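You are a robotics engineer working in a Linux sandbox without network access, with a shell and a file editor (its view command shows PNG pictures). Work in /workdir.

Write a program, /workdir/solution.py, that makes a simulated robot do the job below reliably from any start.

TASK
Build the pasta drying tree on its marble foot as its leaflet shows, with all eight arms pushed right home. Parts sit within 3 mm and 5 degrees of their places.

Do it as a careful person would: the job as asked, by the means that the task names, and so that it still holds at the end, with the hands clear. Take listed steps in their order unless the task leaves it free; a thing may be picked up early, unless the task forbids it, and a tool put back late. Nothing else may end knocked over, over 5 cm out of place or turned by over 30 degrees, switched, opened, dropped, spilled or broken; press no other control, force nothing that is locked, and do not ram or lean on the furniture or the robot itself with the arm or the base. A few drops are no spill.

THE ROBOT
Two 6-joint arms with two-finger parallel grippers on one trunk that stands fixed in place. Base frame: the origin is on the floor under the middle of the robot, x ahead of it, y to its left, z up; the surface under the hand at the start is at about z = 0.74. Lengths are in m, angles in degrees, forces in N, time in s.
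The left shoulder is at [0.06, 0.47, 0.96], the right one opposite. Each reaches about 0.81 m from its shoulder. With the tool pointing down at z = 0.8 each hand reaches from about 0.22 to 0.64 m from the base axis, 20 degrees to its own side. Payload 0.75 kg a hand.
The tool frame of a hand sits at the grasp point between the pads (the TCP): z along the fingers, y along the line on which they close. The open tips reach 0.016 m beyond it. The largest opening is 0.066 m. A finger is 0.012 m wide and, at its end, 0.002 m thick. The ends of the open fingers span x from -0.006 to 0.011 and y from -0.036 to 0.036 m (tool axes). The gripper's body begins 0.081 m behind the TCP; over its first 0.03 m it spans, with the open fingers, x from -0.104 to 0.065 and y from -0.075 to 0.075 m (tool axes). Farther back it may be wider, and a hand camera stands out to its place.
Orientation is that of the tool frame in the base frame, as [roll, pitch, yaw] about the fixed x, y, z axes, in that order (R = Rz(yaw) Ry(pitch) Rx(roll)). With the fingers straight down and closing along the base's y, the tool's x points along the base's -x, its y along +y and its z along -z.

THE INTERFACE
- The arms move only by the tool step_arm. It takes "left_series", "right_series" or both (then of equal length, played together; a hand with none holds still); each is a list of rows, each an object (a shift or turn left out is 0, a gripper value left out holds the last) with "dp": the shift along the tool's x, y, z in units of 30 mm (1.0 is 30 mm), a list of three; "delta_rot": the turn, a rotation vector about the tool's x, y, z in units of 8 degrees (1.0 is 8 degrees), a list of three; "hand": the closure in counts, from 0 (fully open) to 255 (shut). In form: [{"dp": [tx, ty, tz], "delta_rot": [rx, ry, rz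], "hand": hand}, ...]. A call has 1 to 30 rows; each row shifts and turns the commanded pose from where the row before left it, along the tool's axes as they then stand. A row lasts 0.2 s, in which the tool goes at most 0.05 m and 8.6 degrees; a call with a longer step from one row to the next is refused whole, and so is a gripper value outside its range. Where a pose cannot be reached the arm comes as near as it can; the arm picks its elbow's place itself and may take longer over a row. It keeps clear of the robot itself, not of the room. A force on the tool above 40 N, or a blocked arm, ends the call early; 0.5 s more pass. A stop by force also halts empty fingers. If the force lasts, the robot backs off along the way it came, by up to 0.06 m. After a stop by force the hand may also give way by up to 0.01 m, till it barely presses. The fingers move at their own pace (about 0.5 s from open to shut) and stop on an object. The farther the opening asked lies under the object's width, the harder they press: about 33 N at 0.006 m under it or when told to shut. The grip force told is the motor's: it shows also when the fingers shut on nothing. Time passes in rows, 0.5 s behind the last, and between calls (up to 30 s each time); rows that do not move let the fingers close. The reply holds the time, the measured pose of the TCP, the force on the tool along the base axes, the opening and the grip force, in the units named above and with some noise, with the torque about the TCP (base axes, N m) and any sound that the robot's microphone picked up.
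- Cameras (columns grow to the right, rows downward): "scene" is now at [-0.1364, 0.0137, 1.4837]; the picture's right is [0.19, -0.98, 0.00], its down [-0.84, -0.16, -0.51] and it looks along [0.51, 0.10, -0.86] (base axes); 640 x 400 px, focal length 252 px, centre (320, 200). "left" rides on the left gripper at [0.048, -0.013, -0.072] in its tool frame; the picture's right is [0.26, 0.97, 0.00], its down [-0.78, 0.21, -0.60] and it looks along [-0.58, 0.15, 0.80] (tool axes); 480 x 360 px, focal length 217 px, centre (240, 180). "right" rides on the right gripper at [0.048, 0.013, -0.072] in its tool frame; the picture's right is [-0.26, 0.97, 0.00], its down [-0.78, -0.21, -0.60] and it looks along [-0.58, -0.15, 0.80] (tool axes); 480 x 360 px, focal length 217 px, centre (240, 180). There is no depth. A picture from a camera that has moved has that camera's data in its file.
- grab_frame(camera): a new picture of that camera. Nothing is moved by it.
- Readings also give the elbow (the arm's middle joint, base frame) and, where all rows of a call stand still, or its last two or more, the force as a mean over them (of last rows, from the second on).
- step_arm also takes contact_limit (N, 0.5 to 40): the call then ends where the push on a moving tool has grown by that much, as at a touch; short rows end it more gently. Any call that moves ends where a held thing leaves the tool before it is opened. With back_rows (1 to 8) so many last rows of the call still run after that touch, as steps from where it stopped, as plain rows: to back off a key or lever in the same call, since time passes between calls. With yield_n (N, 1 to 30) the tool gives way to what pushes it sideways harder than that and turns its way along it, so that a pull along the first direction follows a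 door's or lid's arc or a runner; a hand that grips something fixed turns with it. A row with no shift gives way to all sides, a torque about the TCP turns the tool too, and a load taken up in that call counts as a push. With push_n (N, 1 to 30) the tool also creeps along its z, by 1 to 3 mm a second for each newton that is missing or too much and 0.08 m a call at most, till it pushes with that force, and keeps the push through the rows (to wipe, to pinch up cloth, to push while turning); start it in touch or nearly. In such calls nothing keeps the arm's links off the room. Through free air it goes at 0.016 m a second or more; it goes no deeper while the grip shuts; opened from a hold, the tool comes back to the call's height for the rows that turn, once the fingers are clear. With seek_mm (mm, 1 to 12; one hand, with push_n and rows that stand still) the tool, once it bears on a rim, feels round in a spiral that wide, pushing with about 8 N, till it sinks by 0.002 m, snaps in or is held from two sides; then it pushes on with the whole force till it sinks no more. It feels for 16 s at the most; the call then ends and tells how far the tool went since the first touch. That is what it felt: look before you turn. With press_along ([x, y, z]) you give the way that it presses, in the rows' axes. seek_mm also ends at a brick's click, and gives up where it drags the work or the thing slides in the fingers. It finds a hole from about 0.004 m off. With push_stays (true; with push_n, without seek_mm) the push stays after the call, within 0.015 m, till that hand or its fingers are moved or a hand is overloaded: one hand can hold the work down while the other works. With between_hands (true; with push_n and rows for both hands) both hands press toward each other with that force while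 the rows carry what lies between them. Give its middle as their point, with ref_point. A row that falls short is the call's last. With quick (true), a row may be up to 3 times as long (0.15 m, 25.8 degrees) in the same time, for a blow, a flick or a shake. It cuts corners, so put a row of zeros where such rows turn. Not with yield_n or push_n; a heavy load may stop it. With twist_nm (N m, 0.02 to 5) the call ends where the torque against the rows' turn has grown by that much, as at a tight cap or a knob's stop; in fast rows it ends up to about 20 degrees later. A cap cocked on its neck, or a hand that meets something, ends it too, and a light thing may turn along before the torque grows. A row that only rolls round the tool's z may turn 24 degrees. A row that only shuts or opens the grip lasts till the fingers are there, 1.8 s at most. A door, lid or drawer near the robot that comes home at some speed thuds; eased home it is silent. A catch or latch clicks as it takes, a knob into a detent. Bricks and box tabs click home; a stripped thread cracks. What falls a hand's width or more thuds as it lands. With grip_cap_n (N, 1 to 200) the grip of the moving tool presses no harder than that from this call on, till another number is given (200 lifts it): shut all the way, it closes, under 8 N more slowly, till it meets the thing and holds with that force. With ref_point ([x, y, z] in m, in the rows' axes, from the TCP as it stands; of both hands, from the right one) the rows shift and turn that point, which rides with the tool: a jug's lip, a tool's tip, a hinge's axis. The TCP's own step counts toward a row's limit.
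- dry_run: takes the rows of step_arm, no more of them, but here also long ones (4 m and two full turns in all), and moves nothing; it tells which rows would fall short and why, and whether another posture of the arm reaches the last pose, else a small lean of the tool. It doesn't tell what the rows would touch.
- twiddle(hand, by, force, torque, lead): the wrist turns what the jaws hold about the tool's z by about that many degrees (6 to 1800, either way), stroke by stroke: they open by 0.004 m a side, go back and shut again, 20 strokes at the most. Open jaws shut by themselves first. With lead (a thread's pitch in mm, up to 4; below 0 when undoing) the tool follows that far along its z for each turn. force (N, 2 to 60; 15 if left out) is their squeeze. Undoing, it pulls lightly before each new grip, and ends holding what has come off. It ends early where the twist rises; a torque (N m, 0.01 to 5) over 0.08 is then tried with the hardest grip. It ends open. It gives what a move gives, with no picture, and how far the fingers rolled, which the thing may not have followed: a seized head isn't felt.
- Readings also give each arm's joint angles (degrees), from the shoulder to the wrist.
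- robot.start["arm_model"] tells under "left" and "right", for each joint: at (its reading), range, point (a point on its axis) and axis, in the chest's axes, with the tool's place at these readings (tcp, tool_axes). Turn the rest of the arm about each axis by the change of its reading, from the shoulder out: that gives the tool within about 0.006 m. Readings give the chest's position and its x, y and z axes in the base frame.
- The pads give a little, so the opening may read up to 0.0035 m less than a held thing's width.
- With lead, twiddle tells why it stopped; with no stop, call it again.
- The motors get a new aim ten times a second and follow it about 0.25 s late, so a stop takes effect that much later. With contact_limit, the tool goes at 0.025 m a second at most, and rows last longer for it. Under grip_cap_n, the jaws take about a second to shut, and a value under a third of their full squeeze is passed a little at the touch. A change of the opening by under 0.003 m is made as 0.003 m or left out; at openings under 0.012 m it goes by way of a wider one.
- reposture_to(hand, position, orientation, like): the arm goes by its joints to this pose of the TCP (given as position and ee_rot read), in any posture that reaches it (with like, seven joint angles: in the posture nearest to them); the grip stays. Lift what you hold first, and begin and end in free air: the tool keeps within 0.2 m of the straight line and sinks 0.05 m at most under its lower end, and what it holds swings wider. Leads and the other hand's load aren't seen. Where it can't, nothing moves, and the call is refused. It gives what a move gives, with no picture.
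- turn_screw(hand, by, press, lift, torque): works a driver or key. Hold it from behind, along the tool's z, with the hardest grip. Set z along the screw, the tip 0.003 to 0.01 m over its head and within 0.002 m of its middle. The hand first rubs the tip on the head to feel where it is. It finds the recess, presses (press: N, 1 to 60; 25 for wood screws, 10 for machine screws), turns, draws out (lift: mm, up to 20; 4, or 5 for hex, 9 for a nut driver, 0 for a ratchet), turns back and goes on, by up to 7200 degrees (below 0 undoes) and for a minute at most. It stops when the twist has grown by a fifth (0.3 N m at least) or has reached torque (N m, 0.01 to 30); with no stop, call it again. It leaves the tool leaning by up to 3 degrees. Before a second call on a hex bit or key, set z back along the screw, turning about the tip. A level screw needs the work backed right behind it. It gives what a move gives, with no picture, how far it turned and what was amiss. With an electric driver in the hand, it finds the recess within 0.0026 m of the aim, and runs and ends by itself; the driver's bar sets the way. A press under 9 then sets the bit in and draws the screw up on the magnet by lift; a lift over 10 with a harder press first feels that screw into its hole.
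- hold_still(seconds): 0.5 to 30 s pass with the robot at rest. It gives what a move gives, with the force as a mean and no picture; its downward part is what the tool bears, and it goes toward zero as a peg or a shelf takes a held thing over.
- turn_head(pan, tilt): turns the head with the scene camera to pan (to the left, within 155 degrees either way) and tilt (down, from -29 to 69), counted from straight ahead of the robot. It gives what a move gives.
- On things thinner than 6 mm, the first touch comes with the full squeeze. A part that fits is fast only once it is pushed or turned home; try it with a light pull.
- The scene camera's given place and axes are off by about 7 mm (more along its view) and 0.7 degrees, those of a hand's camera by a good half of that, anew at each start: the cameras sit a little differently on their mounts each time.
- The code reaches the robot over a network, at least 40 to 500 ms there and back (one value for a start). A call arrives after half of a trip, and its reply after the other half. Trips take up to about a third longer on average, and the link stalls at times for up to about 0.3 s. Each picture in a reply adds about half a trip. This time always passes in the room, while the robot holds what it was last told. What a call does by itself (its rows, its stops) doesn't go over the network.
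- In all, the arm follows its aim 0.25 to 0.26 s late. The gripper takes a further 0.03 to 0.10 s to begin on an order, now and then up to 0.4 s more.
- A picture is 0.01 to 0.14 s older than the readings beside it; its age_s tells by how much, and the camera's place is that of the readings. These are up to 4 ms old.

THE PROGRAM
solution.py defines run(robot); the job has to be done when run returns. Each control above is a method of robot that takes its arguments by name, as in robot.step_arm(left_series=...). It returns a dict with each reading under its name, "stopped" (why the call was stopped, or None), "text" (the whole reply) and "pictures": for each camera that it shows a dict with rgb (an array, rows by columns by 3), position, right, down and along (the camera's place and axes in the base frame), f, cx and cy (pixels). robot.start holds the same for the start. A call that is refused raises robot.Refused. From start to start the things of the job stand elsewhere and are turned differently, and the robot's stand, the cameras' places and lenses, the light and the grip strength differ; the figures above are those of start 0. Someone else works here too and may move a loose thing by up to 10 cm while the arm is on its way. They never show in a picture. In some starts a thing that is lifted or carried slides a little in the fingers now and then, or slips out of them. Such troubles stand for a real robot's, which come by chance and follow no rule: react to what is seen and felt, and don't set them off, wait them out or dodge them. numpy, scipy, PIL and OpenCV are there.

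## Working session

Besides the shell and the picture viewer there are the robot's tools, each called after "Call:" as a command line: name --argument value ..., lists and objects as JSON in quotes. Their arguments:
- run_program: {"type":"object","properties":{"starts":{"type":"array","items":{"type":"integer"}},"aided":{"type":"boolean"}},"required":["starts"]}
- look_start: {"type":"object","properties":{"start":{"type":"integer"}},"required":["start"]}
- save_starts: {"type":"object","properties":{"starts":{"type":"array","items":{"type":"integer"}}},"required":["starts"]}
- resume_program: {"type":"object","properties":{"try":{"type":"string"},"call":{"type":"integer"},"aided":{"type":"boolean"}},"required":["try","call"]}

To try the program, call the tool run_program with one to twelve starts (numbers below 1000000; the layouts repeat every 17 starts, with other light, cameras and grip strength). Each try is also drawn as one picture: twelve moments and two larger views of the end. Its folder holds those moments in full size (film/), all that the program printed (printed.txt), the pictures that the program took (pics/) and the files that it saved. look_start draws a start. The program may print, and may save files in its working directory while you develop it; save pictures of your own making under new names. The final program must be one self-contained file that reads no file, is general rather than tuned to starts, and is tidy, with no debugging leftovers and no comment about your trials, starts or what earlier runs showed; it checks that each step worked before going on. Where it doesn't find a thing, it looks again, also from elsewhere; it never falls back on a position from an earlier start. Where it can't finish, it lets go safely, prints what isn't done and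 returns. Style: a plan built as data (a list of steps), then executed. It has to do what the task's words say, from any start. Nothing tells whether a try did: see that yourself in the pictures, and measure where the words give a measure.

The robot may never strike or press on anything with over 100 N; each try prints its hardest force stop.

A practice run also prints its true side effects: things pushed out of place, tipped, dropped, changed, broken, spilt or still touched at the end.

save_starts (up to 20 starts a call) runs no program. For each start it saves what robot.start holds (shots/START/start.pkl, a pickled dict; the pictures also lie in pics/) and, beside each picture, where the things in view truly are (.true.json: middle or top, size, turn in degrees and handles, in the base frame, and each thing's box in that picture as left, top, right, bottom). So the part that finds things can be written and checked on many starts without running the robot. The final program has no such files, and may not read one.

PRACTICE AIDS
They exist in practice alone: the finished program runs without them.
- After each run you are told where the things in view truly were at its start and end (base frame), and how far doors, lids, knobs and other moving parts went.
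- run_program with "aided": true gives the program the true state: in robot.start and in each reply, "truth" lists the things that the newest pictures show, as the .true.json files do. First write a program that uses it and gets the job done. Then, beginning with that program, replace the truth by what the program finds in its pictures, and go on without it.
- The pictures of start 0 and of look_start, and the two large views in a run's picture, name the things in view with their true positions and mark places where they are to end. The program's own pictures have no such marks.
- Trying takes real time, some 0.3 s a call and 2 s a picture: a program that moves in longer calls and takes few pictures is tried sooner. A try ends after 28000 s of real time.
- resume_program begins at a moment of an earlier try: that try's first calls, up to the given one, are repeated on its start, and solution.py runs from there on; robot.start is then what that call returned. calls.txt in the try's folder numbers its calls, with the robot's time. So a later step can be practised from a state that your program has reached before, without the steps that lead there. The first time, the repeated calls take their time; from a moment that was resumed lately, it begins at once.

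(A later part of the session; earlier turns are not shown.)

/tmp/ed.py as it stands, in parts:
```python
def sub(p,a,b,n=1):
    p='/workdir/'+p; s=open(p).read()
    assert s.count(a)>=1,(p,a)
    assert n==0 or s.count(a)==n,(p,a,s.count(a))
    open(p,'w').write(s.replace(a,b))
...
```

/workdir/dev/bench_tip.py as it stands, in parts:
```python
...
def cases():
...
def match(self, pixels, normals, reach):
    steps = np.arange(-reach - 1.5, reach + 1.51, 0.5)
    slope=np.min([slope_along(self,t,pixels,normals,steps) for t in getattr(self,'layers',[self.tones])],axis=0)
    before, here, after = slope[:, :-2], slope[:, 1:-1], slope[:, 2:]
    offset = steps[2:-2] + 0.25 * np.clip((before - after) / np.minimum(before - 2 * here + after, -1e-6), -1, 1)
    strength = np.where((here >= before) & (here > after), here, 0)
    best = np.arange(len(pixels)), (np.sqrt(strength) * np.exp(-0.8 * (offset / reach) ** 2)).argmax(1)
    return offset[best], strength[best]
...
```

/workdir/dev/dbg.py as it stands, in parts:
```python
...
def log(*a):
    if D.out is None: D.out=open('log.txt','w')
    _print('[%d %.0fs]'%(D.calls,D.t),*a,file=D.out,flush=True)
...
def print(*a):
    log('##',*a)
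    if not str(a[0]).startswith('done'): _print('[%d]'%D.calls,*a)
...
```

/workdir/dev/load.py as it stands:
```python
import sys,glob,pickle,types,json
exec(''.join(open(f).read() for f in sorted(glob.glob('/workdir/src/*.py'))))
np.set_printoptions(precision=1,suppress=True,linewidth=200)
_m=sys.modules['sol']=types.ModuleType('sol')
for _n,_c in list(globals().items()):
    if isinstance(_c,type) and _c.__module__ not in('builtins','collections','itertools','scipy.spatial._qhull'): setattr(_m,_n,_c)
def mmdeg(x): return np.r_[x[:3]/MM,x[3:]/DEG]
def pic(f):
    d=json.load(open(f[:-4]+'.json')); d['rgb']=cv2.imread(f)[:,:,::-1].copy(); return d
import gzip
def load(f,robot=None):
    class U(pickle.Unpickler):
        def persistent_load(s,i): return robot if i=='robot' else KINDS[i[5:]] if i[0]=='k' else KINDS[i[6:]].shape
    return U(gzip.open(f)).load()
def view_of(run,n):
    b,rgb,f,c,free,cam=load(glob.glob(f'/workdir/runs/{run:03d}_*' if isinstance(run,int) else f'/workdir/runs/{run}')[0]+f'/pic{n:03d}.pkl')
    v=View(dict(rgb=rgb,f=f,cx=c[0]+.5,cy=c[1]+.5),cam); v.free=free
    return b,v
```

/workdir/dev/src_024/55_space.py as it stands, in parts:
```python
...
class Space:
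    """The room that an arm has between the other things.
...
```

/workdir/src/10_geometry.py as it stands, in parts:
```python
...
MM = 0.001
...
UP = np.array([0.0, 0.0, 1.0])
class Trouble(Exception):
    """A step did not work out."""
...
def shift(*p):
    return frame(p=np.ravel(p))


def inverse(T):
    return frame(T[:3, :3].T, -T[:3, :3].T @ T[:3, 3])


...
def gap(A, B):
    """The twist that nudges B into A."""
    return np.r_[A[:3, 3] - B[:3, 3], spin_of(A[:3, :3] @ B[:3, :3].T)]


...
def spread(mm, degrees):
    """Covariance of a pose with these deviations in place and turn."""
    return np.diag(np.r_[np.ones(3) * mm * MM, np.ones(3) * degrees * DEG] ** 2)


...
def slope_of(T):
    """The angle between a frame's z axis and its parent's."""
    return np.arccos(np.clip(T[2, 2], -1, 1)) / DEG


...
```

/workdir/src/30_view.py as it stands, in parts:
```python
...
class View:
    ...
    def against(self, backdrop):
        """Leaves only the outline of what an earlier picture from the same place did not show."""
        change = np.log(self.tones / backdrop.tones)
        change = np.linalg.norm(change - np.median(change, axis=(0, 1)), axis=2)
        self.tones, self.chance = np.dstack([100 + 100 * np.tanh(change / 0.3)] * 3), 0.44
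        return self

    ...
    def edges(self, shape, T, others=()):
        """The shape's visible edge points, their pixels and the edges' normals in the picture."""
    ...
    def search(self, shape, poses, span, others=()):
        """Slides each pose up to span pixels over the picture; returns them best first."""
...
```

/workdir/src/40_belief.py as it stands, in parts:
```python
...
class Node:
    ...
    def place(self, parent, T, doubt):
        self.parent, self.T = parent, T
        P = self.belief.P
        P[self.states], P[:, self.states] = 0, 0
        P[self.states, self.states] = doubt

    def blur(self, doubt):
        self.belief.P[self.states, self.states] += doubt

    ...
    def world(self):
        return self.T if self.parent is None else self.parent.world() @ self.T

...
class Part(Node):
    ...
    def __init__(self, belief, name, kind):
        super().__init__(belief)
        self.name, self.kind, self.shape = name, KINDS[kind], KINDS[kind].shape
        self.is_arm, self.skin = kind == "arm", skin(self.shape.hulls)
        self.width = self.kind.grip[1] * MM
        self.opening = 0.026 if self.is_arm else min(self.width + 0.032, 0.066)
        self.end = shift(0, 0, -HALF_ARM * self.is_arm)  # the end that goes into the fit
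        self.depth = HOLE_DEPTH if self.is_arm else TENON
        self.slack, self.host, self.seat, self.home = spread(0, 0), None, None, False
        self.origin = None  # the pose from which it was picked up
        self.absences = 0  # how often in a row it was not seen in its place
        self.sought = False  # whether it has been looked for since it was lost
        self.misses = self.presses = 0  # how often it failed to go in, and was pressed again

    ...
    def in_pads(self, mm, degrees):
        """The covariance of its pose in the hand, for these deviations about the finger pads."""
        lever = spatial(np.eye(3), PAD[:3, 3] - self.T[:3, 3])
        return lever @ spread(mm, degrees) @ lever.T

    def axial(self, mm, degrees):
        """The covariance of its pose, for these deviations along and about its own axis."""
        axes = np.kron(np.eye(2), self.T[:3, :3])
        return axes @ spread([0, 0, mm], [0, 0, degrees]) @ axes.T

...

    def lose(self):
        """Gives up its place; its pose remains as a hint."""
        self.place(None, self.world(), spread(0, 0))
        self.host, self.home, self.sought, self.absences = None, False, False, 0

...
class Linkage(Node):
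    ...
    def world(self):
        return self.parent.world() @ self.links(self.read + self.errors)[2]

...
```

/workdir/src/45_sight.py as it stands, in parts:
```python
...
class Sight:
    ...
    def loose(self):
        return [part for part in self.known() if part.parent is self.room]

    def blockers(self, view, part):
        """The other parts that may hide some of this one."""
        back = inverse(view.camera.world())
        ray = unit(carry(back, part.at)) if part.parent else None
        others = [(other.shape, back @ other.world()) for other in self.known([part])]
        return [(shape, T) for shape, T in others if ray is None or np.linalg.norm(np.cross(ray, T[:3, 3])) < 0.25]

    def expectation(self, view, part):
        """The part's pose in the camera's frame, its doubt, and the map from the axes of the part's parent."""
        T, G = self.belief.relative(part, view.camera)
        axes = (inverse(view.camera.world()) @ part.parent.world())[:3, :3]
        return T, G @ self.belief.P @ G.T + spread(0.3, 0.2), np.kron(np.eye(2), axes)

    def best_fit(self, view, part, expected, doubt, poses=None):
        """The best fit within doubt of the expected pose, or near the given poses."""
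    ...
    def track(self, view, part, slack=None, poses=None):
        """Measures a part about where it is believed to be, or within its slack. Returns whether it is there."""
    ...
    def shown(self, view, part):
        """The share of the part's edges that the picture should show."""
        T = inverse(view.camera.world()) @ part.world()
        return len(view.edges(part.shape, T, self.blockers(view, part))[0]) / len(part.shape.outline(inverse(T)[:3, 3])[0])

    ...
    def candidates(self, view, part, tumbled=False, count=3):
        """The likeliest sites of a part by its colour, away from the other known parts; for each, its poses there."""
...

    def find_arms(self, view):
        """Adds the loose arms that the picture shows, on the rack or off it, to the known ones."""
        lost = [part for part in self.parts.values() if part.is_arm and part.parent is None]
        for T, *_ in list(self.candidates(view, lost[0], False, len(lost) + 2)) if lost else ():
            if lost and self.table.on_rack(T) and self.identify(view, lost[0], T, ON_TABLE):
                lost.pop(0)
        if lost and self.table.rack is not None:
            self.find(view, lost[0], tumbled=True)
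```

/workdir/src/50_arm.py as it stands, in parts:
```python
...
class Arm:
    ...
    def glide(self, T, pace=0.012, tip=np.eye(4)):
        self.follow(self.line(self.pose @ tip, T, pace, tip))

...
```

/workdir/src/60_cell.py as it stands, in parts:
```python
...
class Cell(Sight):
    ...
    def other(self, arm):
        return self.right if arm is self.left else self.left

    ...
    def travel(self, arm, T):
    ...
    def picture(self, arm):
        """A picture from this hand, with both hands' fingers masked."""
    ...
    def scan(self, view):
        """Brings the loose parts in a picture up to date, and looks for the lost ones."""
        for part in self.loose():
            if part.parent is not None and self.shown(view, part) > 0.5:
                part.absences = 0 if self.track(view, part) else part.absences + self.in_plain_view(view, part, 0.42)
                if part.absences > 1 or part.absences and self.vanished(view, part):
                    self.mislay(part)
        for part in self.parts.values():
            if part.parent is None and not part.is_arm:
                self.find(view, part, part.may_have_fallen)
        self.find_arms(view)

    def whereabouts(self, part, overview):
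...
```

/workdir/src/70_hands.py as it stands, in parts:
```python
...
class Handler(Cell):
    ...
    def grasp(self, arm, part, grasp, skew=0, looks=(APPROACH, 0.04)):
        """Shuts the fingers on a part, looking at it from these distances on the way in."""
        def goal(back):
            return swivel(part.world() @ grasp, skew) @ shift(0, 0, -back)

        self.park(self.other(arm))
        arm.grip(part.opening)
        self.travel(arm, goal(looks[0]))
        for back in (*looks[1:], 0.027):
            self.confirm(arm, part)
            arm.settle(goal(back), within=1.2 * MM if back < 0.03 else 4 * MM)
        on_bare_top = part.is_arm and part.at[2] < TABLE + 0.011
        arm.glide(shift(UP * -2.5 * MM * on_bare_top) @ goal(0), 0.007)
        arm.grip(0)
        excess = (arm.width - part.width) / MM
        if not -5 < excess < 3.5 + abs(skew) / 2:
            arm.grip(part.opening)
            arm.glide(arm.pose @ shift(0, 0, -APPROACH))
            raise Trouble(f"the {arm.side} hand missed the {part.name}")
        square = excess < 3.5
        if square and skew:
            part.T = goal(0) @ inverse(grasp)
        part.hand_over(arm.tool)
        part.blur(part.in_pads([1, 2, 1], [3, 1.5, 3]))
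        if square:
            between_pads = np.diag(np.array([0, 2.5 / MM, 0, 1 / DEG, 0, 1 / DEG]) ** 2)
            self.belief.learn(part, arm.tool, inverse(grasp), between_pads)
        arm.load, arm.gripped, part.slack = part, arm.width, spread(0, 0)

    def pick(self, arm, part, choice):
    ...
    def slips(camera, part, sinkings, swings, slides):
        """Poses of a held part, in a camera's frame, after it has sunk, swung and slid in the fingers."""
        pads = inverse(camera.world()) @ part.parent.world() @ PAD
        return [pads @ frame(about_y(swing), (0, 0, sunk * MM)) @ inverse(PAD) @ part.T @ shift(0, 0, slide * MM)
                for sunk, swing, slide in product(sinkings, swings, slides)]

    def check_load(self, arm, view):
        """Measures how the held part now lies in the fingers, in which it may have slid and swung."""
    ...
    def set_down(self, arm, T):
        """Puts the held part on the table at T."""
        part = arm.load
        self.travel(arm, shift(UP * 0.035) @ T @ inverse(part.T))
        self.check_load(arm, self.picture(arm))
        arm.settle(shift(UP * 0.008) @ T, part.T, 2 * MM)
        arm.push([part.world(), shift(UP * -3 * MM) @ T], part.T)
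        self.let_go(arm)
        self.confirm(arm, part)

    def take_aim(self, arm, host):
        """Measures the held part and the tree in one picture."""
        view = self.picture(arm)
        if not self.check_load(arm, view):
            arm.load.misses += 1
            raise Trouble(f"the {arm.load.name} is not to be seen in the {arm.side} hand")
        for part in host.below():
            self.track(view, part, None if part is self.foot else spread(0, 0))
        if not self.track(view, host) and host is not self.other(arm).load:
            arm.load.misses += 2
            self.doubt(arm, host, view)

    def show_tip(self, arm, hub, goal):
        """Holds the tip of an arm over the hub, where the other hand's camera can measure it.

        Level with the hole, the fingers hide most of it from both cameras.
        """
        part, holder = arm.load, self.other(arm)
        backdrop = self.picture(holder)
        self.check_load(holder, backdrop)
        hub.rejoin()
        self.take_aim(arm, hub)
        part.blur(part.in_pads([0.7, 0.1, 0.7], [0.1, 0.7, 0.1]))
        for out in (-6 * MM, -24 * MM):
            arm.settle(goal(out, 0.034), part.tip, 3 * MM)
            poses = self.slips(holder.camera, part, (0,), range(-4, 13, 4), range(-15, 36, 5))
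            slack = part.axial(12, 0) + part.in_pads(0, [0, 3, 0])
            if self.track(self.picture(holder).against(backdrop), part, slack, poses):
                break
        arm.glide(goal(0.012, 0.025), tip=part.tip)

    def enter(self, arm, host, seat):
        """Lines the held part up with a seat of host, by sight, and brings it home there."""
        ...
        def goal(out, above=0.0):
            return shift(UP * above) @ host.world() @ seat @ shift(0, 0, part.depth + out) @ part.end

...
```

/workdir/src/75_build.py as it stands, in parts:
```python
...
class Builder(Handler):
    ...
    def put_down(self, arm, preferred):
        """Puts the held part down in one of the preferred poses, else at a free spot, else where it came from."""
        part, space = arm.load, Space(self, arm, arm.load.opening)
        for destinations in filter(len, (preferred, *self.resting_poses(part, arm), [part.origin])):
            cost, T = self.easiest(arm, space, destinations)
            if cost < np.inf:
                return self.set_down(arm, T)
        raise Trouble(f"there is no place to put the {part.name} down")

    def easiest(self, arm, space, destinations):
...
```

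View /tmp/m.png

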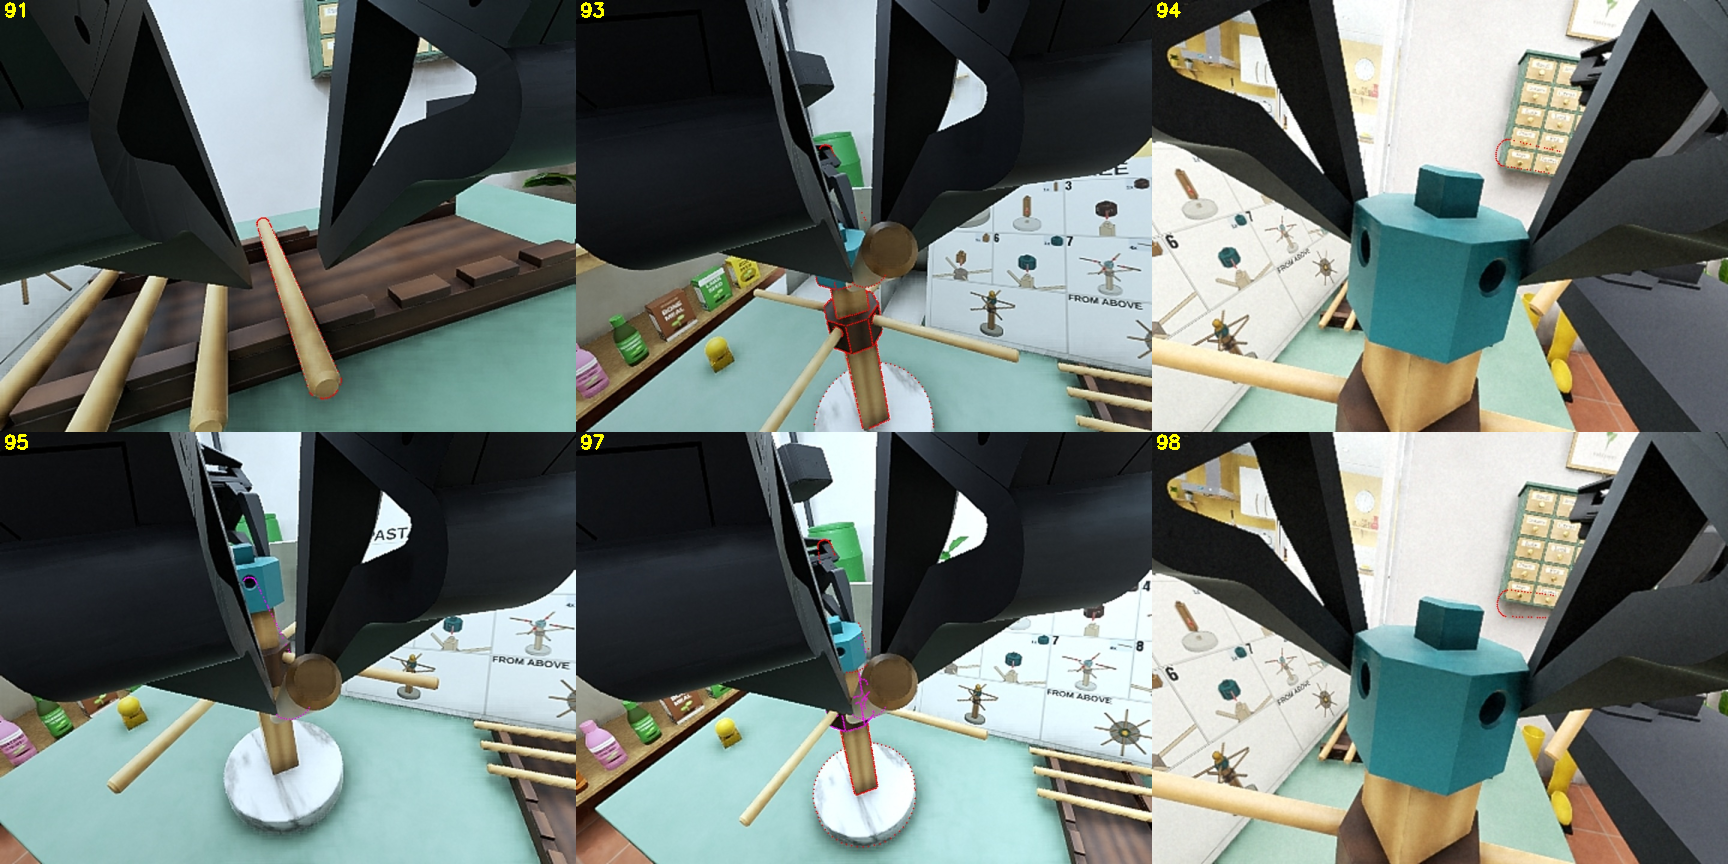

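```bash
cd /workdir && cat dev/bench_tip.py; cat dev/bench_load.py; export OMP_NUM_THREADS=1 OPENBLAS_NUM_THREADS=1 && cat > /tmp/t2.py <<'E'
exec(open('/workdir/dev/load.py').read())
b0,v0=view_of('040_start237',92)
b,v=view_of('040_start237',94)
v.against(v0)
b1,v1=view_of('040_start237',98); v1.against(view_of('040_start237',96)[1])
cv2.imwrite('/tmp/m.png',cv2.resize(np.hstack([(x.tones[::-1,::-1,0]-100)*2.5 for x in (v,v1)]),None,fx=2,fy=2).astype(np.uint8))
b,v=view_of('040_start237',93); p=b.right.load
T,doubt,axes=b.expectation(v,p); doubt=doubt+axes@p.in_pads([12,0.5,12],[1,10,1])@axes.T
for sw in range(-60,61,5):
    poses=b.slips(b.right.camera,p,(0,),(sw,),range(-44,21,4))
    f=b.best_fit(v,p,poses[11],doubt,poses)
    W=v.camera.world()@f.T
    print(sw,'%.2f %d %.1f'%(f.share,f.count,f.merit),W[:3,3]/MM,'%.0f'%slope_of(W),mmdeg(gap(inverse(b.right.pose)@W,p.T)))
E
python /tmp/t2.py
```

```text
exec(open('/workdir/dev/load.py').read())
import re,os,copy
def cases():
    out=[]
    for d in sorted(glob.glob('/workdir/runs/03[4-8]_start*')):
        f=d+'/log.txt'
        if not os.path.exists(f): continue
        L=open(f).read().split('\n'); L=[l for l in L if 'settle' not in l]; back=None
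        for i,l in enumerate(L):
            m=re.search(r' pic (\d+) left',l)
            if not m: continue
            nxt=re.search(r'track (arm \d) (OK|NO)',L[i+1])
            if nxt and back and int(m[1])-back<4 and 'GRASPED' not in L[i-1] and 'TURNED' not in L[i-1]: out.append((os.path.basename(d),int(m[1]),back,nxt[1]))
            elif re.search(r'track (dark|teal) hub',L[i+1]): back=int(m[1])
    return out
_match=View.match
def slope_along(self,tones,pixels,normals,steps):
    line = pixels[:, None] + steps[:, None] * normals[:, None]
    profile = 0
    for aside in (-1, 0, 1):
        at = (line + aside * normals[:, None, ::-1] * [1, -1]).astype(np.float32)
        profile += cv2.remap(tones, at, None, cv2.INTER_CUBIC, borderMode=cv2.BORDER_REPLICATE)
    profile *= 100 / profile.mean(1, keepdims=True)
    return np.linalg.norm(profile[:, 2:] - profile[:, :-2], axis=2)
def match(self, pixels, normals, reach):
    steps = np.arange(-reach - 1.5, reach + 1.51, 0.5)
    slope=np.min([slope_along(self,t,pixels,normals,steps) for t in getattr(self,'layers',[self.tones])],axis=0)
    before, here, after = slope[:, :-2], slope[:, 1:-1], slope[:, 2:]
    offset = steps[2:-2] + 0.25 * np.clip((before - after) / np.minimum(before - 2 * here + after, -1e-6), -1, 1)
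    strength = np.where((here >= before) & (here > after), here, 0)
    best = np.arange(len(pixels)), (np.sqrt(strength) * np.exp(-0.8 * (offset / reach) ** 2)).argmax(1)
    return offset[best], strength[best]
View.match=match
def A(v,b): v.tones=150*v.tones/b.tones
def B(v,b):
    r=np.log(v.tones/b.tones); r-=np.median(r,axis=(0,1)); c=np.linalg.norm(r,axis=2); v.tones=np.dstack([100+100*np.tanh(c/0.3)]*3).astype(np.float32)
def C(v,b):
    c=(np.log(v.tones/b.tones)**2).sum(2,keepdims=True); v.tones=np.repeat(100+100*np.tanh(c/0.35**2),3,2).astype(np.float32)
def Dm(v,b): v.against(b)
def one(c):
    run,n,back,name=c; res={}
    for k,f in dict(A=A,B=B,C=C,D=Dm).items():
        b,v=view_of(run,n); _,bv=view_of(run,back); part=b.parts[name]
        if part.parent is not b.right.tool: return None
        v.chance=0.35; f(v,bv)
        T=inverse(b.left.camera.world())@part.world(); T0=part.world()@part.end
        fits=[]; bf=b.best_fit
        b.best_fit=lambda *a,**k:(fits.append(bf(*a,**k)),fits[-1])[1]
        ok=b.track(v,part,part.axial(12,0),[T@shift(0,0,s*MM) for s in range(-15,36,5)])
        b2,_=view_of(run,n); p2=b2.parts[name]; p2.T=p2.T@shift(0,0,0); fake=[]
        for dx in(-0.03,):
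            Tf=inverse(b2.left.camera.world())@shift(0,0,-dx)@p2.world(); e,dd,ax=b2.expectation(v,p2)
            fake.append(b2.best_fit(v,p2,Tf,dd+ax@p2.axial(12,0)@ax.T,[Tf@shift(0,0,s*MM) for s in range(-15,36,5)]).share)
        res[k]=(ok,max(f.share for f in fits),fits[0].count,(inverse(inverse(b.left.camera.world())@T0)@inverse(b.left.camera.world())@part.world()@part.end)[:3,3]/MM,max(fake))
    return c,res
if __name__=='__main__':
    from multiprocessing import Pool
    cs=cases(); print(len(cs))
    with Pool(2) as p: R=[r for r in p.map(one,cs,4) if r]
    pickle.dump(R,open('/tmp/tip.pkl','wb'))
    for k in 'ABCD': print(k,'ok',np.mean([r[k][0] for _,r in R]).round(3),'share',np.percentile([r[k][1] for _,r in R],[1,5,25,50])*100,'fake',np.percentile([r[k][4] for _,r in R],[50,90,99])*100,'bias',np.median([r[k][3]-r['A'][3] for _,r in R],0),np.percentile([abs(r[k][3]-r['A'][3]) for _,r in R],90,axis=0))
    for c,r in R:
        z=[r[k][3][2] for k in 'ABCD' if r[k][0]]
        if len(z)>1 and np.ptp(z)>2.5 or len(z) in(1,2,3): print(c,' | '.join('%s %d %.2f/%d %.1f'%(k,*r[k][:3],r[k][3][2]) for k in 'ABCD'))
# recovery of the held dowel's pose from a disturbed prior
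exec(open('/workdir/dev/load.py').read())
import re,os,copy
exec(os.environ.get('X',''))
rng=np.random.default_rng(1); res=[]
REF='/tmp/ref_load.pkl'; ref=pickle.load(open(REF,'rb')) if os.path.exists(REF) else None
items=[]
for d in sorted(glob.glob('/workdir/runs/023_*')):
    n=cam=None; k=0; held=False
    for l in open(d+'/log.txt'):
        m=re.search(r' pic (\d+) (\w+)',l)
        if m: n,cam=int(m[1]),m[2]
        if 'GRASPED right arm' in l: held=True
        if 'PRESSED' in l or '##' in l: held=False
        m=re.search(r'track arm \d OK (\S+)/\d+ (\S+)/\d+ \[',l)
        if m and held and cam=='right' and float(m[1])>=0.9 and abs(float(m[2])-float(m[1]))<0.04:
            k+=1
            if k%3==0: items.append((os.path.basename(d),n))
if ref is None:
    ref={}
    for run,n in items:
        b,v=view_of(run,n); b.check_load(b.right,v); ref[run,n]=b.right.load.T
    pickle.dump(ref,open(REF,'wb'))
part,parts=int(sys.argv[1]),int(sys.argv[2])
for i,(run,n) in enumerate(items):
    trials=[(0,0,0),(rng.uniform(2,6),rng.normal()*2,0),(rng.uniform(-8,18),rng.uniform(-20,20),rng.uniform(-2,4))]
    if i%parts!=part: continue
    for j,(slide,swing,sunk) in enumerate(trials):
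        b,v=view_of(run,n); p=b.right.load; T0=ref[run,n]
        p.T=PAD@frame(about_y(swing),(0,0,-sunk*MM))@inverse(PAD)@T0@shift(0,0,-slide*MM)
        ok=b.check_load(b.right,v); e=(inverse(T0@p.end)@p.tip)[:3,3]/MM
        Tc=b.belief.relative(p,v.camera)[0]; f=v.fit(p.shape,Tc,Tc,spread(.01,.01),b.blockers(v,p),(2,))
        res.append((j,ok,np.hypot(*e[:2]),abs(e[2]),f.share,f.count))
        if not ok or np.hypot(*e[:2])>4 or abs(e[2])>3: print(run,n,j,ok,'%.0f %.0f'%(slide,swing),e,'%.2f/%d'%(f.share,f.count))
res=np.array(res)
for j in range(3):
    r=res[res[:,0]==j]; print(j,len(r),'ok',r[:,1].mean().round(2),'lat',np.percentile(r[:,2],[50,90]),'ax',np.percentile(r[:,3],[50,90]),'bad',((r[:,2]>4)|(r[:,3]>3)).sum(),'share %.2f count %d min %d'%(np.median(r[:,4]),np.median(r[:,5]),r[:,5].min()))
-60 0.49 75 7.0 [ 319.9  -64.1 1119.3] 160 [-37.1   2.3 -36.4  -1.5 -70.    0.2]
-55 0.47 78 5.8 [ 324.2  -61.  1115.8] 159 [-39.5   2.1 -30.5  -1.4 -69.4   0.2]
-50 0.48 104 8.4 [ 330.7  -56.4 1112.2] 145 [-44.    1.6 -23.   -0.9 -54.7   0.3]
-45 0.33 103 -7.2 [ 290.1  -91.9 1070.1] 132 [ 24.3  -1.6 -19.5   1.1 -42.5   1.5]
-40 0.46 99 6.4 [ 317.4  -70.3 1111. ] 118 [-27.7  -1.1 -32.9   1.4 -27.8   2.4]
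-35 0.39 87 -0.8 [ 321.2  -67.6 1113.7] 116 [-33.1  -1.3 -32.5   1.5 -26.4   2.7]
-30 0.52 66 7.6 [ 333.4  -54.8 1090.2] 116 [-33.9   1.   -3.2  -0.2 -26.    0.5]
-25 0.54 52 7.2 [ 346.4  -44.8 1072.1] 107 [-37.    0.7  21.    0.2 -16.9   0.5]
-20 0.46 57 3.2 [ 313.   -71.8 1069.3] 111 [ -0.2   0.1  -1.4  -0.2 -20.9  -0.5]
-15 0.80 35 14.0 [ 334.4  -54.9 1083.5] 98 [-30.6   0.2   2.7   0.8  -8.    1.3]
-10 0.72 47 15.2 [ 329.9  -58.6 1082.7] 99 [-25.4   0.1   0.1   0.5  -8.9   0.9]
-5 0.67 33 8.8 [ 334.5  -54.2 1074.4] 97 [-25.8   0.6  10.5   0.7  -7.1   1.3]
0 0.58 24 4.4 [ 329.1  -58.9 1070.8] 89 [-17.9   0.3   9.3   1.3   0.8   1.9]
5 0.57 30 5.0 [ 334.5  -54.4 1049.9] 77 [-11.7   0.3  30.5   1.2  12.5   0.9]
10 0.89 19 9.4 [ 318.   -68.  1063.1] 71 [-1.8 -0.1  7.3 -0.1 19.1  0.1]
15 0.76 21 7.6 [ 319.7  -66.7 1068.4] 75 [-6.6 -0.1  4.2 -0.2 14.5 -0.1]
20 0.77 22 8.2 [ 319.9  -66.6 1067.6] 75 [-6.3 -0.2  5.  -0.2 14.9 -0.1]
25 0.71 17 5.2 [ 310.2  -73.9 1066. ] 68 [ 4.6  0.1 -0.6  0.9 21.6  0.8]
30 0.00 0 -0.0 [ 311.3  -73.  1057.5] 60 [ 8.3  0.   7.1 -0.  30.   0. ]
35 0.86 35 16.0 [ 307.   -76.6 1048.9] 55 [17.8 -0.2 11.   0.  35.   0.1]
40 0.71 31 9.6 [ 317.6  -67.8 1045.4] 51 [ 8.6  0.1 21.7  0.6 38.8  0.3]
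45 0.64 39 9.4 [ 299.3  -82.  1045.9] 47 [27.3  0.2  8.   2.2 43.3  1.1]
50 0.56 55 9.0 [ 307.2  -76.7 1050.8] 43 [16.7 -0.5  9.5  1.3 47.2  1. ]
55 0.43 91 2.6 [ 314.1  -67.9 1037.4] 26 [15.4  2.1 26.7 -2.5 63.7 -2. ]
60 0.51 113 12.8 [ 319.5  -63.3 1036.8] 22 [10.   2.4 31.2 -2.3 67.7 -2.1]
```

View /tmp/m.png

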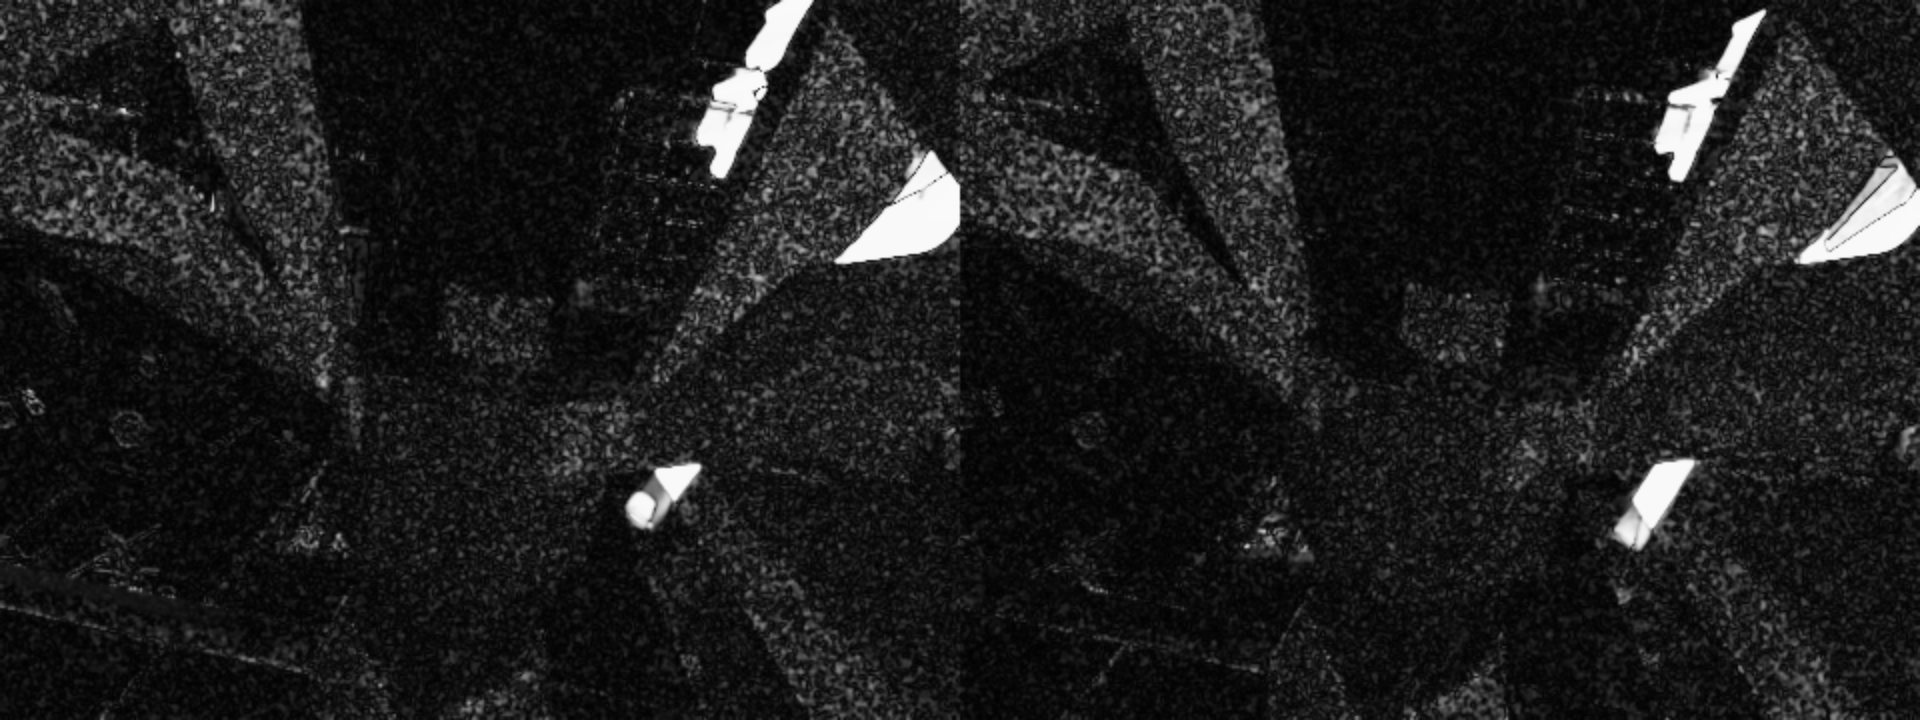

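```bash
cd /workdir && cat > /tmp/t3.py <<'E'
import glob,re,numpy as np
rows=[]
for f in sorted(glob.glob('runs/03[3-9]_*/log.txt')+glob.glob('runs/04*_*/log.txt')):
    held=False
    for l in open(f):
        m=re.search(r' pic (\d+) (\w+)',l)
        if m: n,cam=int(m[1]),m[2]
        if 'GRASPED right arm' in l: held=True
        if 'PRESSED' in l or 'slipped' in l or 'let fall' in l or 'SET DOWN' in l: held=False
        m=re.search(r'track arm \d (OK|NO) (\S+)/(\d+) (\S+)/(\d+) \[(.*)\]',l)
        if m and held and cam=='right':
            a=(float(m[2]),int(m[3])); b=(float(m[4]),int(m[5]))
            best=max(a,b,key=lambda x:x[1]*(x[0]-.4))
            rows.append((f.split('/')[1],n,m[1],best,a,b,m[6]))
print(len(rows),sum(r[2]=='NO' for r in rows))
ok=[r for r in rows if r[2]=='OK']
print(np.percentile([r[3][0] for r in ok],[1,3,5,10,25,50]),np.percentile([r[3][1] for r in ok],[1,3,5,10,25,50]))
for r in rows:
    if r[2]=='NO' or r[3][1]*(r[3][0]-.62)<8: print(r[0],r[1],r[2],r[4],r[5],re.sub(' +',' ',r[6]))
E
python /tmp/t3.py
```

```text
1039 12
[0.78 0.83 0.85 0.88 0.91 0.95] [44.26 48.   50.   54.   59.   66.  ]
037_start200 81 NO (0.57, 54) (0.64, 55) 345.3 -40.9 996.1
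037_start200 87 NO (0.25, 59) (0.58, 38) 350.3 -39.7 970.4
037_start200 87 OK (0.25, 59) (0.7, 64)  -5.6 -5. -21.4 -11.3 9. -2.3
037_start207 129 OK (0.49, 51) (0.76, 46)  6.4 5.4 0.3 -0.4 0.4 0.1
038_start219 61 OK (0.73, 33) (0.73, 55)  5. 4.3 7.1 7.8 -9.3 0.7
038_start219 89 OK (0.78, 32) (0.72, 54)  0.8 0.6 -0.8 0.6 -0.7 -0.1
038_start222 105 OK (0.66, 62) (0.72, 61)  1. 1. -1.6 1. -1.2 0.2
040_start237 93 OK (0.31, 45) (0.77, 35) 20.6 16.3 15.5 5. -6. -1.5
040_start237 95 NO (0.56, 57) (0.57, 56) 332.4 -56.6 997.9
040_start237 95 NO (0.56, 57) (0.57, 56) 332.4 -56.6 997.9
040_start237 97 NO (0.5, 20) (0.69, 36)  313.1 -70.5 1072.7
040_start237 97 OK (0.5, 20) (0.7, 47)  9.6 5.2 16.3 4.9 -4.8 -2.3
040_start237 99 NO (0.45, 74) (0.54, 71) 331.8 -57.2 998.4
040_start237 99 NO (0.45, 74) (0.72, 32) 331.8 -57.2 998.4
040_start237 101 OK (0.65, 20) (0.71, 38)  0. -0.5 5.2 3.3 -3.6 -0.4
040_start237 103 NO (0.4, 85) (0.71, 34) 332.5 -56.5 997. 
040_start237 103 NO (0.4, 85) (0.65, 34) 332.5 -56.5 997. 
040_start237 105 NO (0.32, 31) (0.81, 21)  317.4 -69.8 1073.6
040_start237 105 OK (0.32, 31) (0.8, 40)  5.4 6. -34.5 -15. 17.7 0.7
040_start237 107 NO (0.36, 42) (0.66, 38) 332.9 -57. 996.7
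040_start237 107 NO (0.36, 42) (0.67, 39) 332.9 -57. 996.7
```

```bash
cd /workdir && export OMP_NUM_THREADS=1 OPENBLAS_NUM_THREADS=1 && cat > dev/bench_faint.py <<'E'
exec(open('/workdir/dev/bench_tip.py').read().split('_match=')[0].replace('03[4-8]_start','0[34][089]_start'))
def strengths(v,b,part,T):
    pts,px,nm=v.edges(part.shape,T,b.blockers(v,part))
    if len(pts)<12: return None
    o,s=v.match(px,nm,2); return [np.mean((abs(o)<0.8)&(s>t)) for t in (3,5,7,9,12,15)]
def one(c):
    run,n,back,name=c
    b,v=view_of(run,n); _,bv=view_of(run,back); part=b.parts[name]
    if part.parent is not b.right.tool: return None
    v.against(bv); e,dd,ax=b.expectation(v,part); sl=part.axial(12,0)+part.in_pads(0,[0,3,0])
    poses=b.slips(b.left.camera,part,(0,),range(-4,13,4),range(-15,36,5))
    f=b.best_fit(v,part,e,dd+ax@sl@ax.T,poses)
    up=inverse(b.left.camera.world())@shift(0,0,0.03)@b.left.camera.world()
    g=b.best_fit(v,part,up@e,dd+ax@sl@ax.T,[up@p for p in poses])
    return c,f.count,strengths(v,b,part,f.T),g.count,strengths(v,b,part,g.T)
if __name__=='__main__':
    from multiprocessing import Pool
    cs=cases(); print(len(cs))
    with Pool(2) as p: R=[r for r in p.map(one,cs,4) if r and r[2]]
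    np.set_printoptions(precision=2)
    print('true',np.percentile([r[2] for r in R],[2,5,10,25,50],axis=0))
    print('fake',np.percentile([r[4] for r in R if r[4]],[50,75,90,97],axis=0))
    for r in R:
        if r[2][3]<0.62: print(r[0],r[1],np.array(r[2]))
E
python dev/bench_faint.py
```

```text
210
true [[0.52 0.45 0.4  0.37 0.34 0.34]
 [0.57 0.47 0.44 0.42 0.37 0.37]
 [0.72 0.69 0.67 0.67 0.65 0.62]
 [0.84 0.83 0.83 0.83 0.82 0.8 ]
 [0.9  0.9  0.89 0.89 0.89 0.88]]
fake [[0.65 0.59 0.52 0.46 0.39 0.33]
 [0.72 0.67 0.62 0.57 0.52 0.46]
 [0.8  0.77 0.73 0.69 0.64 0.6 ]
 [0.85 0.82 0.8  0.78 0.77 0.73]]
('038_start218', 171, 169, 'arm 7') 55 [0.62 0.62 0.62 0.62 0.62 0.62]
('040_start235', 45, 43, 'arm 6') 59 [0.5  0.47 0.47 0.47 0.47 0.43]
('040_start235', 46, 43, 'arm 6') 64 [0.53 0.47 0.44 0.44 0.44 0.39]
('040_start235', 52, 50, 'arm 6') 57 [0.6  0.47 0.46 0.46 0.44 0.4 ]
('040_start235', 58, 56, 'arm 6') 27 [0.63 0.59 0.59 0.59 0.52 0.52]
('040_start235', 59, 56, 'arm 6') 82 [0.54 0.46 0.43 0.4  0.37 0.36]
('040_start235', 66, 64, 'arm 6') 61 [0.56 0.38 0.38 0.38 0.36 0.36]
('040_start235', 78, 76, 'arm 6') 57 [0.56 0.49 0.44 0.44 0.44 0.44]
('040_start235', 79, 76, 'arm 6') 66 [0.58 0.5  0.45 0.45 0.42 0.42]
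('040_start235', 85, 83, 'arm 6') 62 [0.5  0.45 0.4  0.39 0.35 0.35]
('040_start235', 86, 83, 'arm 6') 80 [0.56 0.46 0.45 0.45 0.41 0.4 ]
('040_start235', 97, 95, 'arm 6') 49 [0.53 0.47 0.41 0.41 0.37 0.35]
('040_start235', 98, 95, 'arm 6') 56 [0.64 0.52 0.5  0.48 0.48 0.48]
('040_start235', 103, 101, 'arm 6') 53 [0.52 0.44 0.41 0.39 0.37 0.37]
('040_start235', 104, 101, 'arm 6') 69 [0.57 0.37 0.35 0.34 0.34 0.34]
('040_start235', 114, 112, 'arm 6') 50 [0.48 0.42 0.4  0.36 0.36 0.36]
('040_start235', 115, 112, 'arm 6') 66 [0.44 0.41 0.38 0.36 0.36 0.36]
('040_start237', 94, 92, 'arm 5') 44 [0.73 0.64 0.55 0.48 0.27 0.18]
('040_start237', 98, 96, 'arm 5') 43 [0.84 0.65 0.42 0.33 0.21 0.14]
('040_start237', 102, 100, 'arm 5') 42 [0.74 0.62 0.38 0.29 0.19 0.12]
('040_start237', 106, 104, 'arm 5') 34 [0.79 0.62 0.53 0.38 0.21 0.09]
```

```bash
cd /workdir && cat tools/ed.py && python - <<'E'
import sys; sys.path.insert(0,'tools')
from ed import sub
sub('src/30_view.py',"np.dstack([100 + 100 * np.tanh(change / 0.3)] * 3), 0.44","np.dstack([100 + 20 * np.tanh(change / 0.3)] * 3), 0.44")
sub('src/40_belief.py',"""        self.origin = None  # the pose from which it was picked up
""","""        self.origin = self.gripped = None  # its pose in the room and in the hand when it was picked up
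""")
sub('src/40_belief.py',"""    def lose(self):
""","""    def as_gripped(self, slide=0.0):
        \"\"\"Takes it to lie in the hand as it was gripped, but for this slide along its axis.\"\"\"
        self.place(self.parent, self.gripped @ shift(0, 0, slide), self.in_pads([1, 2, 1], [3, 1.5, 3]))

    def lose(self):
""")
sub('src/45_sight.py',"""    def find_arms(self, view):
        \"\"\"Adds the loose arms that the picture shows, on the rack or off it, to the known ones.\"\"\"
        lost = [part for part in self.parts.values() if part.is_arm and part.parent is None]
        for T, *_ in list(self.candidates(view, lost[0], False, len(lost) + 2)) if lost else ():
""","""    def find_arms(self, view, racked):
        \"\"\"Adds the fallen arms that the picture shows to the known ones; with racked, those on the rack too.\"\"\"
        lost = [part for part in self.parts.values() if part.is_arm and part.parent is None]
        for T, *_ in list(self.candidates(view, lost[0], False, len(lost) + 2)) if lost and racked else ():
""")
sub('src/60_cell.py',"""        \"\"\"Brings the loose parts in a picture up to date, and looks for the lost ones.\"\"\"
        for part in self.loose():
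            if part.parent is not None and self.shown(view, part) > 0.5:
""","""        \"\"\"Brings the loose parts in a picture up to date, and looks for the lost ones.

        The arms on the rack look alike, so they are left to one camera: two might not mean the same arm.
        \"\"\"
        racked = view.camera is self.right.camera
        for part in self.loose():
            if part.parent is not None and (racked or not part.is_arm) and self.shown(view, part) > 0.5:
""")
sub('src/60_cell.py',"        self.find_arms(view)\n","        self.find_arms(view, racked)\n")
sub('src/70_hands.py',"""        arm.load, arm.gripped, part.slack = part, arm.width, spread(0, 0)
""","""        arm.load, arm.gripped, part.gripped, part.slack = part, arm.width, part.T, spread(0, 0)
""")
sub('src/70_hands.py',"""        \"\"\"Puts the held part on the table at T.\"\"\"
        part = arm.load
        self.travel(arm, shift(UP * 0.035) @ T @ inverse(part.T))
        self.check_load(arm, self.picture(arm))
""","""        \"\"\"Puts the held part on the table at T. An arm comes from high up, as its tip may hang.\"\"\"
        part = arm.load
        self.travel(arm, shift(UP * (0.09 if part.is_arm else 0.035)) @ T @ inverse(part.T))
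        if not part.is_arm:
            self.check_load(arm, self.picture(arm))
""")
sub('src/70_hands.py',"""        view = self.picture(arm)
        if not self.check_load(arm, view):
            arm.load.misses += 1
            raise Trouble(f"the {arm.load.name} is not to be seen in the {arm.side} hand")
        for part in host.below():
            self.track(view, part, None if part is self.foot else spread(0, 0))
        if not self.track(view, host) and host is not self.other(arm).load:
            arm.load.misses += 2
            self.doubt(arm, host, view)
""","""        view = self.picture(arm)
        if not self.check_load(arm, view):
            self.unseen(arm)
        below = [self.track(view, part, None if part is self.foot else spread(0, 0)) for part in host.below()]
        if self.track(view, host):
            return
        if host is not self.other(arm).load:
            arm.load.misses += 2
            self.doubt(arm, host, view)
        if not any(below):
            arm.linkage.parent.blur(spread(15, 0))
            for part in self.loose():
                if part.is_arm:
                    part.lose()
            raise Trouble(f"the {arm.side} hand does not see the tree where the other holds it")

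    @staticmethod
    def unseen(arm):
        arm.load.misses += 2
        arm.load.as_gripped()
        raise Trouble(f"the {arm.load.name} is not to be seen in the {arm.side} hand")
""")
sub('src/70_hands.py',"""            if self.track(self.picture(holder).against(backdrop), part, slack, poses):
                break
        arm.glide(goal(0.012, 0.025), tip=part.tip)
""","""            if self.track(self.picture(holder).against(backdrop), part, slack, poses):
                return arm.glide(goal(0.012, 0.025), tip=part.tip)
        arm.glide(goal(0.03, 0.075), tip=part.tip)
        self.unseen(arm)
""")
sub('src/75_build.py',"""        part, space = arm.load, Space(self, arm, arm.load.opening)
        for destinations""","""        part, space = arm.load, Space(self, arm, arm.load.opening)
        if part.is_arm:  # however it has swung in the fingers, what it is laid on will level it
            part.as_gripped((inverse(part.gripped) @ part.T)[2, 3])
        for destinations""")
sub('src/75_build.py',"""                return self.set_down(arm, T)
        raise Trouble""","""                return self.set_down(arm, T)
        part.as_gripped()
        raise Trouble""")
E
grep -n "def enter" -B3 -A3 src/70_hands.py; for r in 253 230 231 234; do grep -n "does not go" runs/040_start$r/printed.txt | cut -c1-150; done
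```

```text
def sub(p,a,b,n=1):
    p='/workdir/'+p; s=open(p).read()
    assert s.count(a)>=1,(p,a)
    assert n==0 or s.count(a)==n,(p,a,s.count(a))
    open(p,'w').write(s.replace(a,b))
def between(p,a,b,new):
    p='/workdir/'+p; s=open(p).read()
    assert s.count(a)==1,(p,a,s.count(a)); i=s.index(a); j=s.index(b,i) if b else len(s)
    open(p,'w').write(s[:i]+new+s[j:])
170-        arm.glide(goal(0.03, 0.075), tip=part.tip)
171-        self.unseen(arm)
172-
173:    def enter(self, arm, host, seat):
174-        """Lines the held part up with a seat of host, by sight, and brings it home there."""
175-        part = arm.load
176-
2:[582] trouble (push arm 4 of 4 home in the teal hub): the arm 1 does not go into its fit
3:[599] trouble (push arm 4 of 4 home in the teal hub): the arm 1 does not go into its fit
6:[416] trouble (push arm 4 of 4 home in the dark hub): the arm 5 does not go into its fit
8:[647] trouble (push arm 3 of 4 home in the teal hub): the arm 2 does not go into its fit
2:[261] trouble (push arm 3 of 4 home in the dark hub): the arm 6 does not go into its fit
2:[544] trouble (push arm 4 of 4 home in the teal hub): the arm 6 does not go into its fit
```

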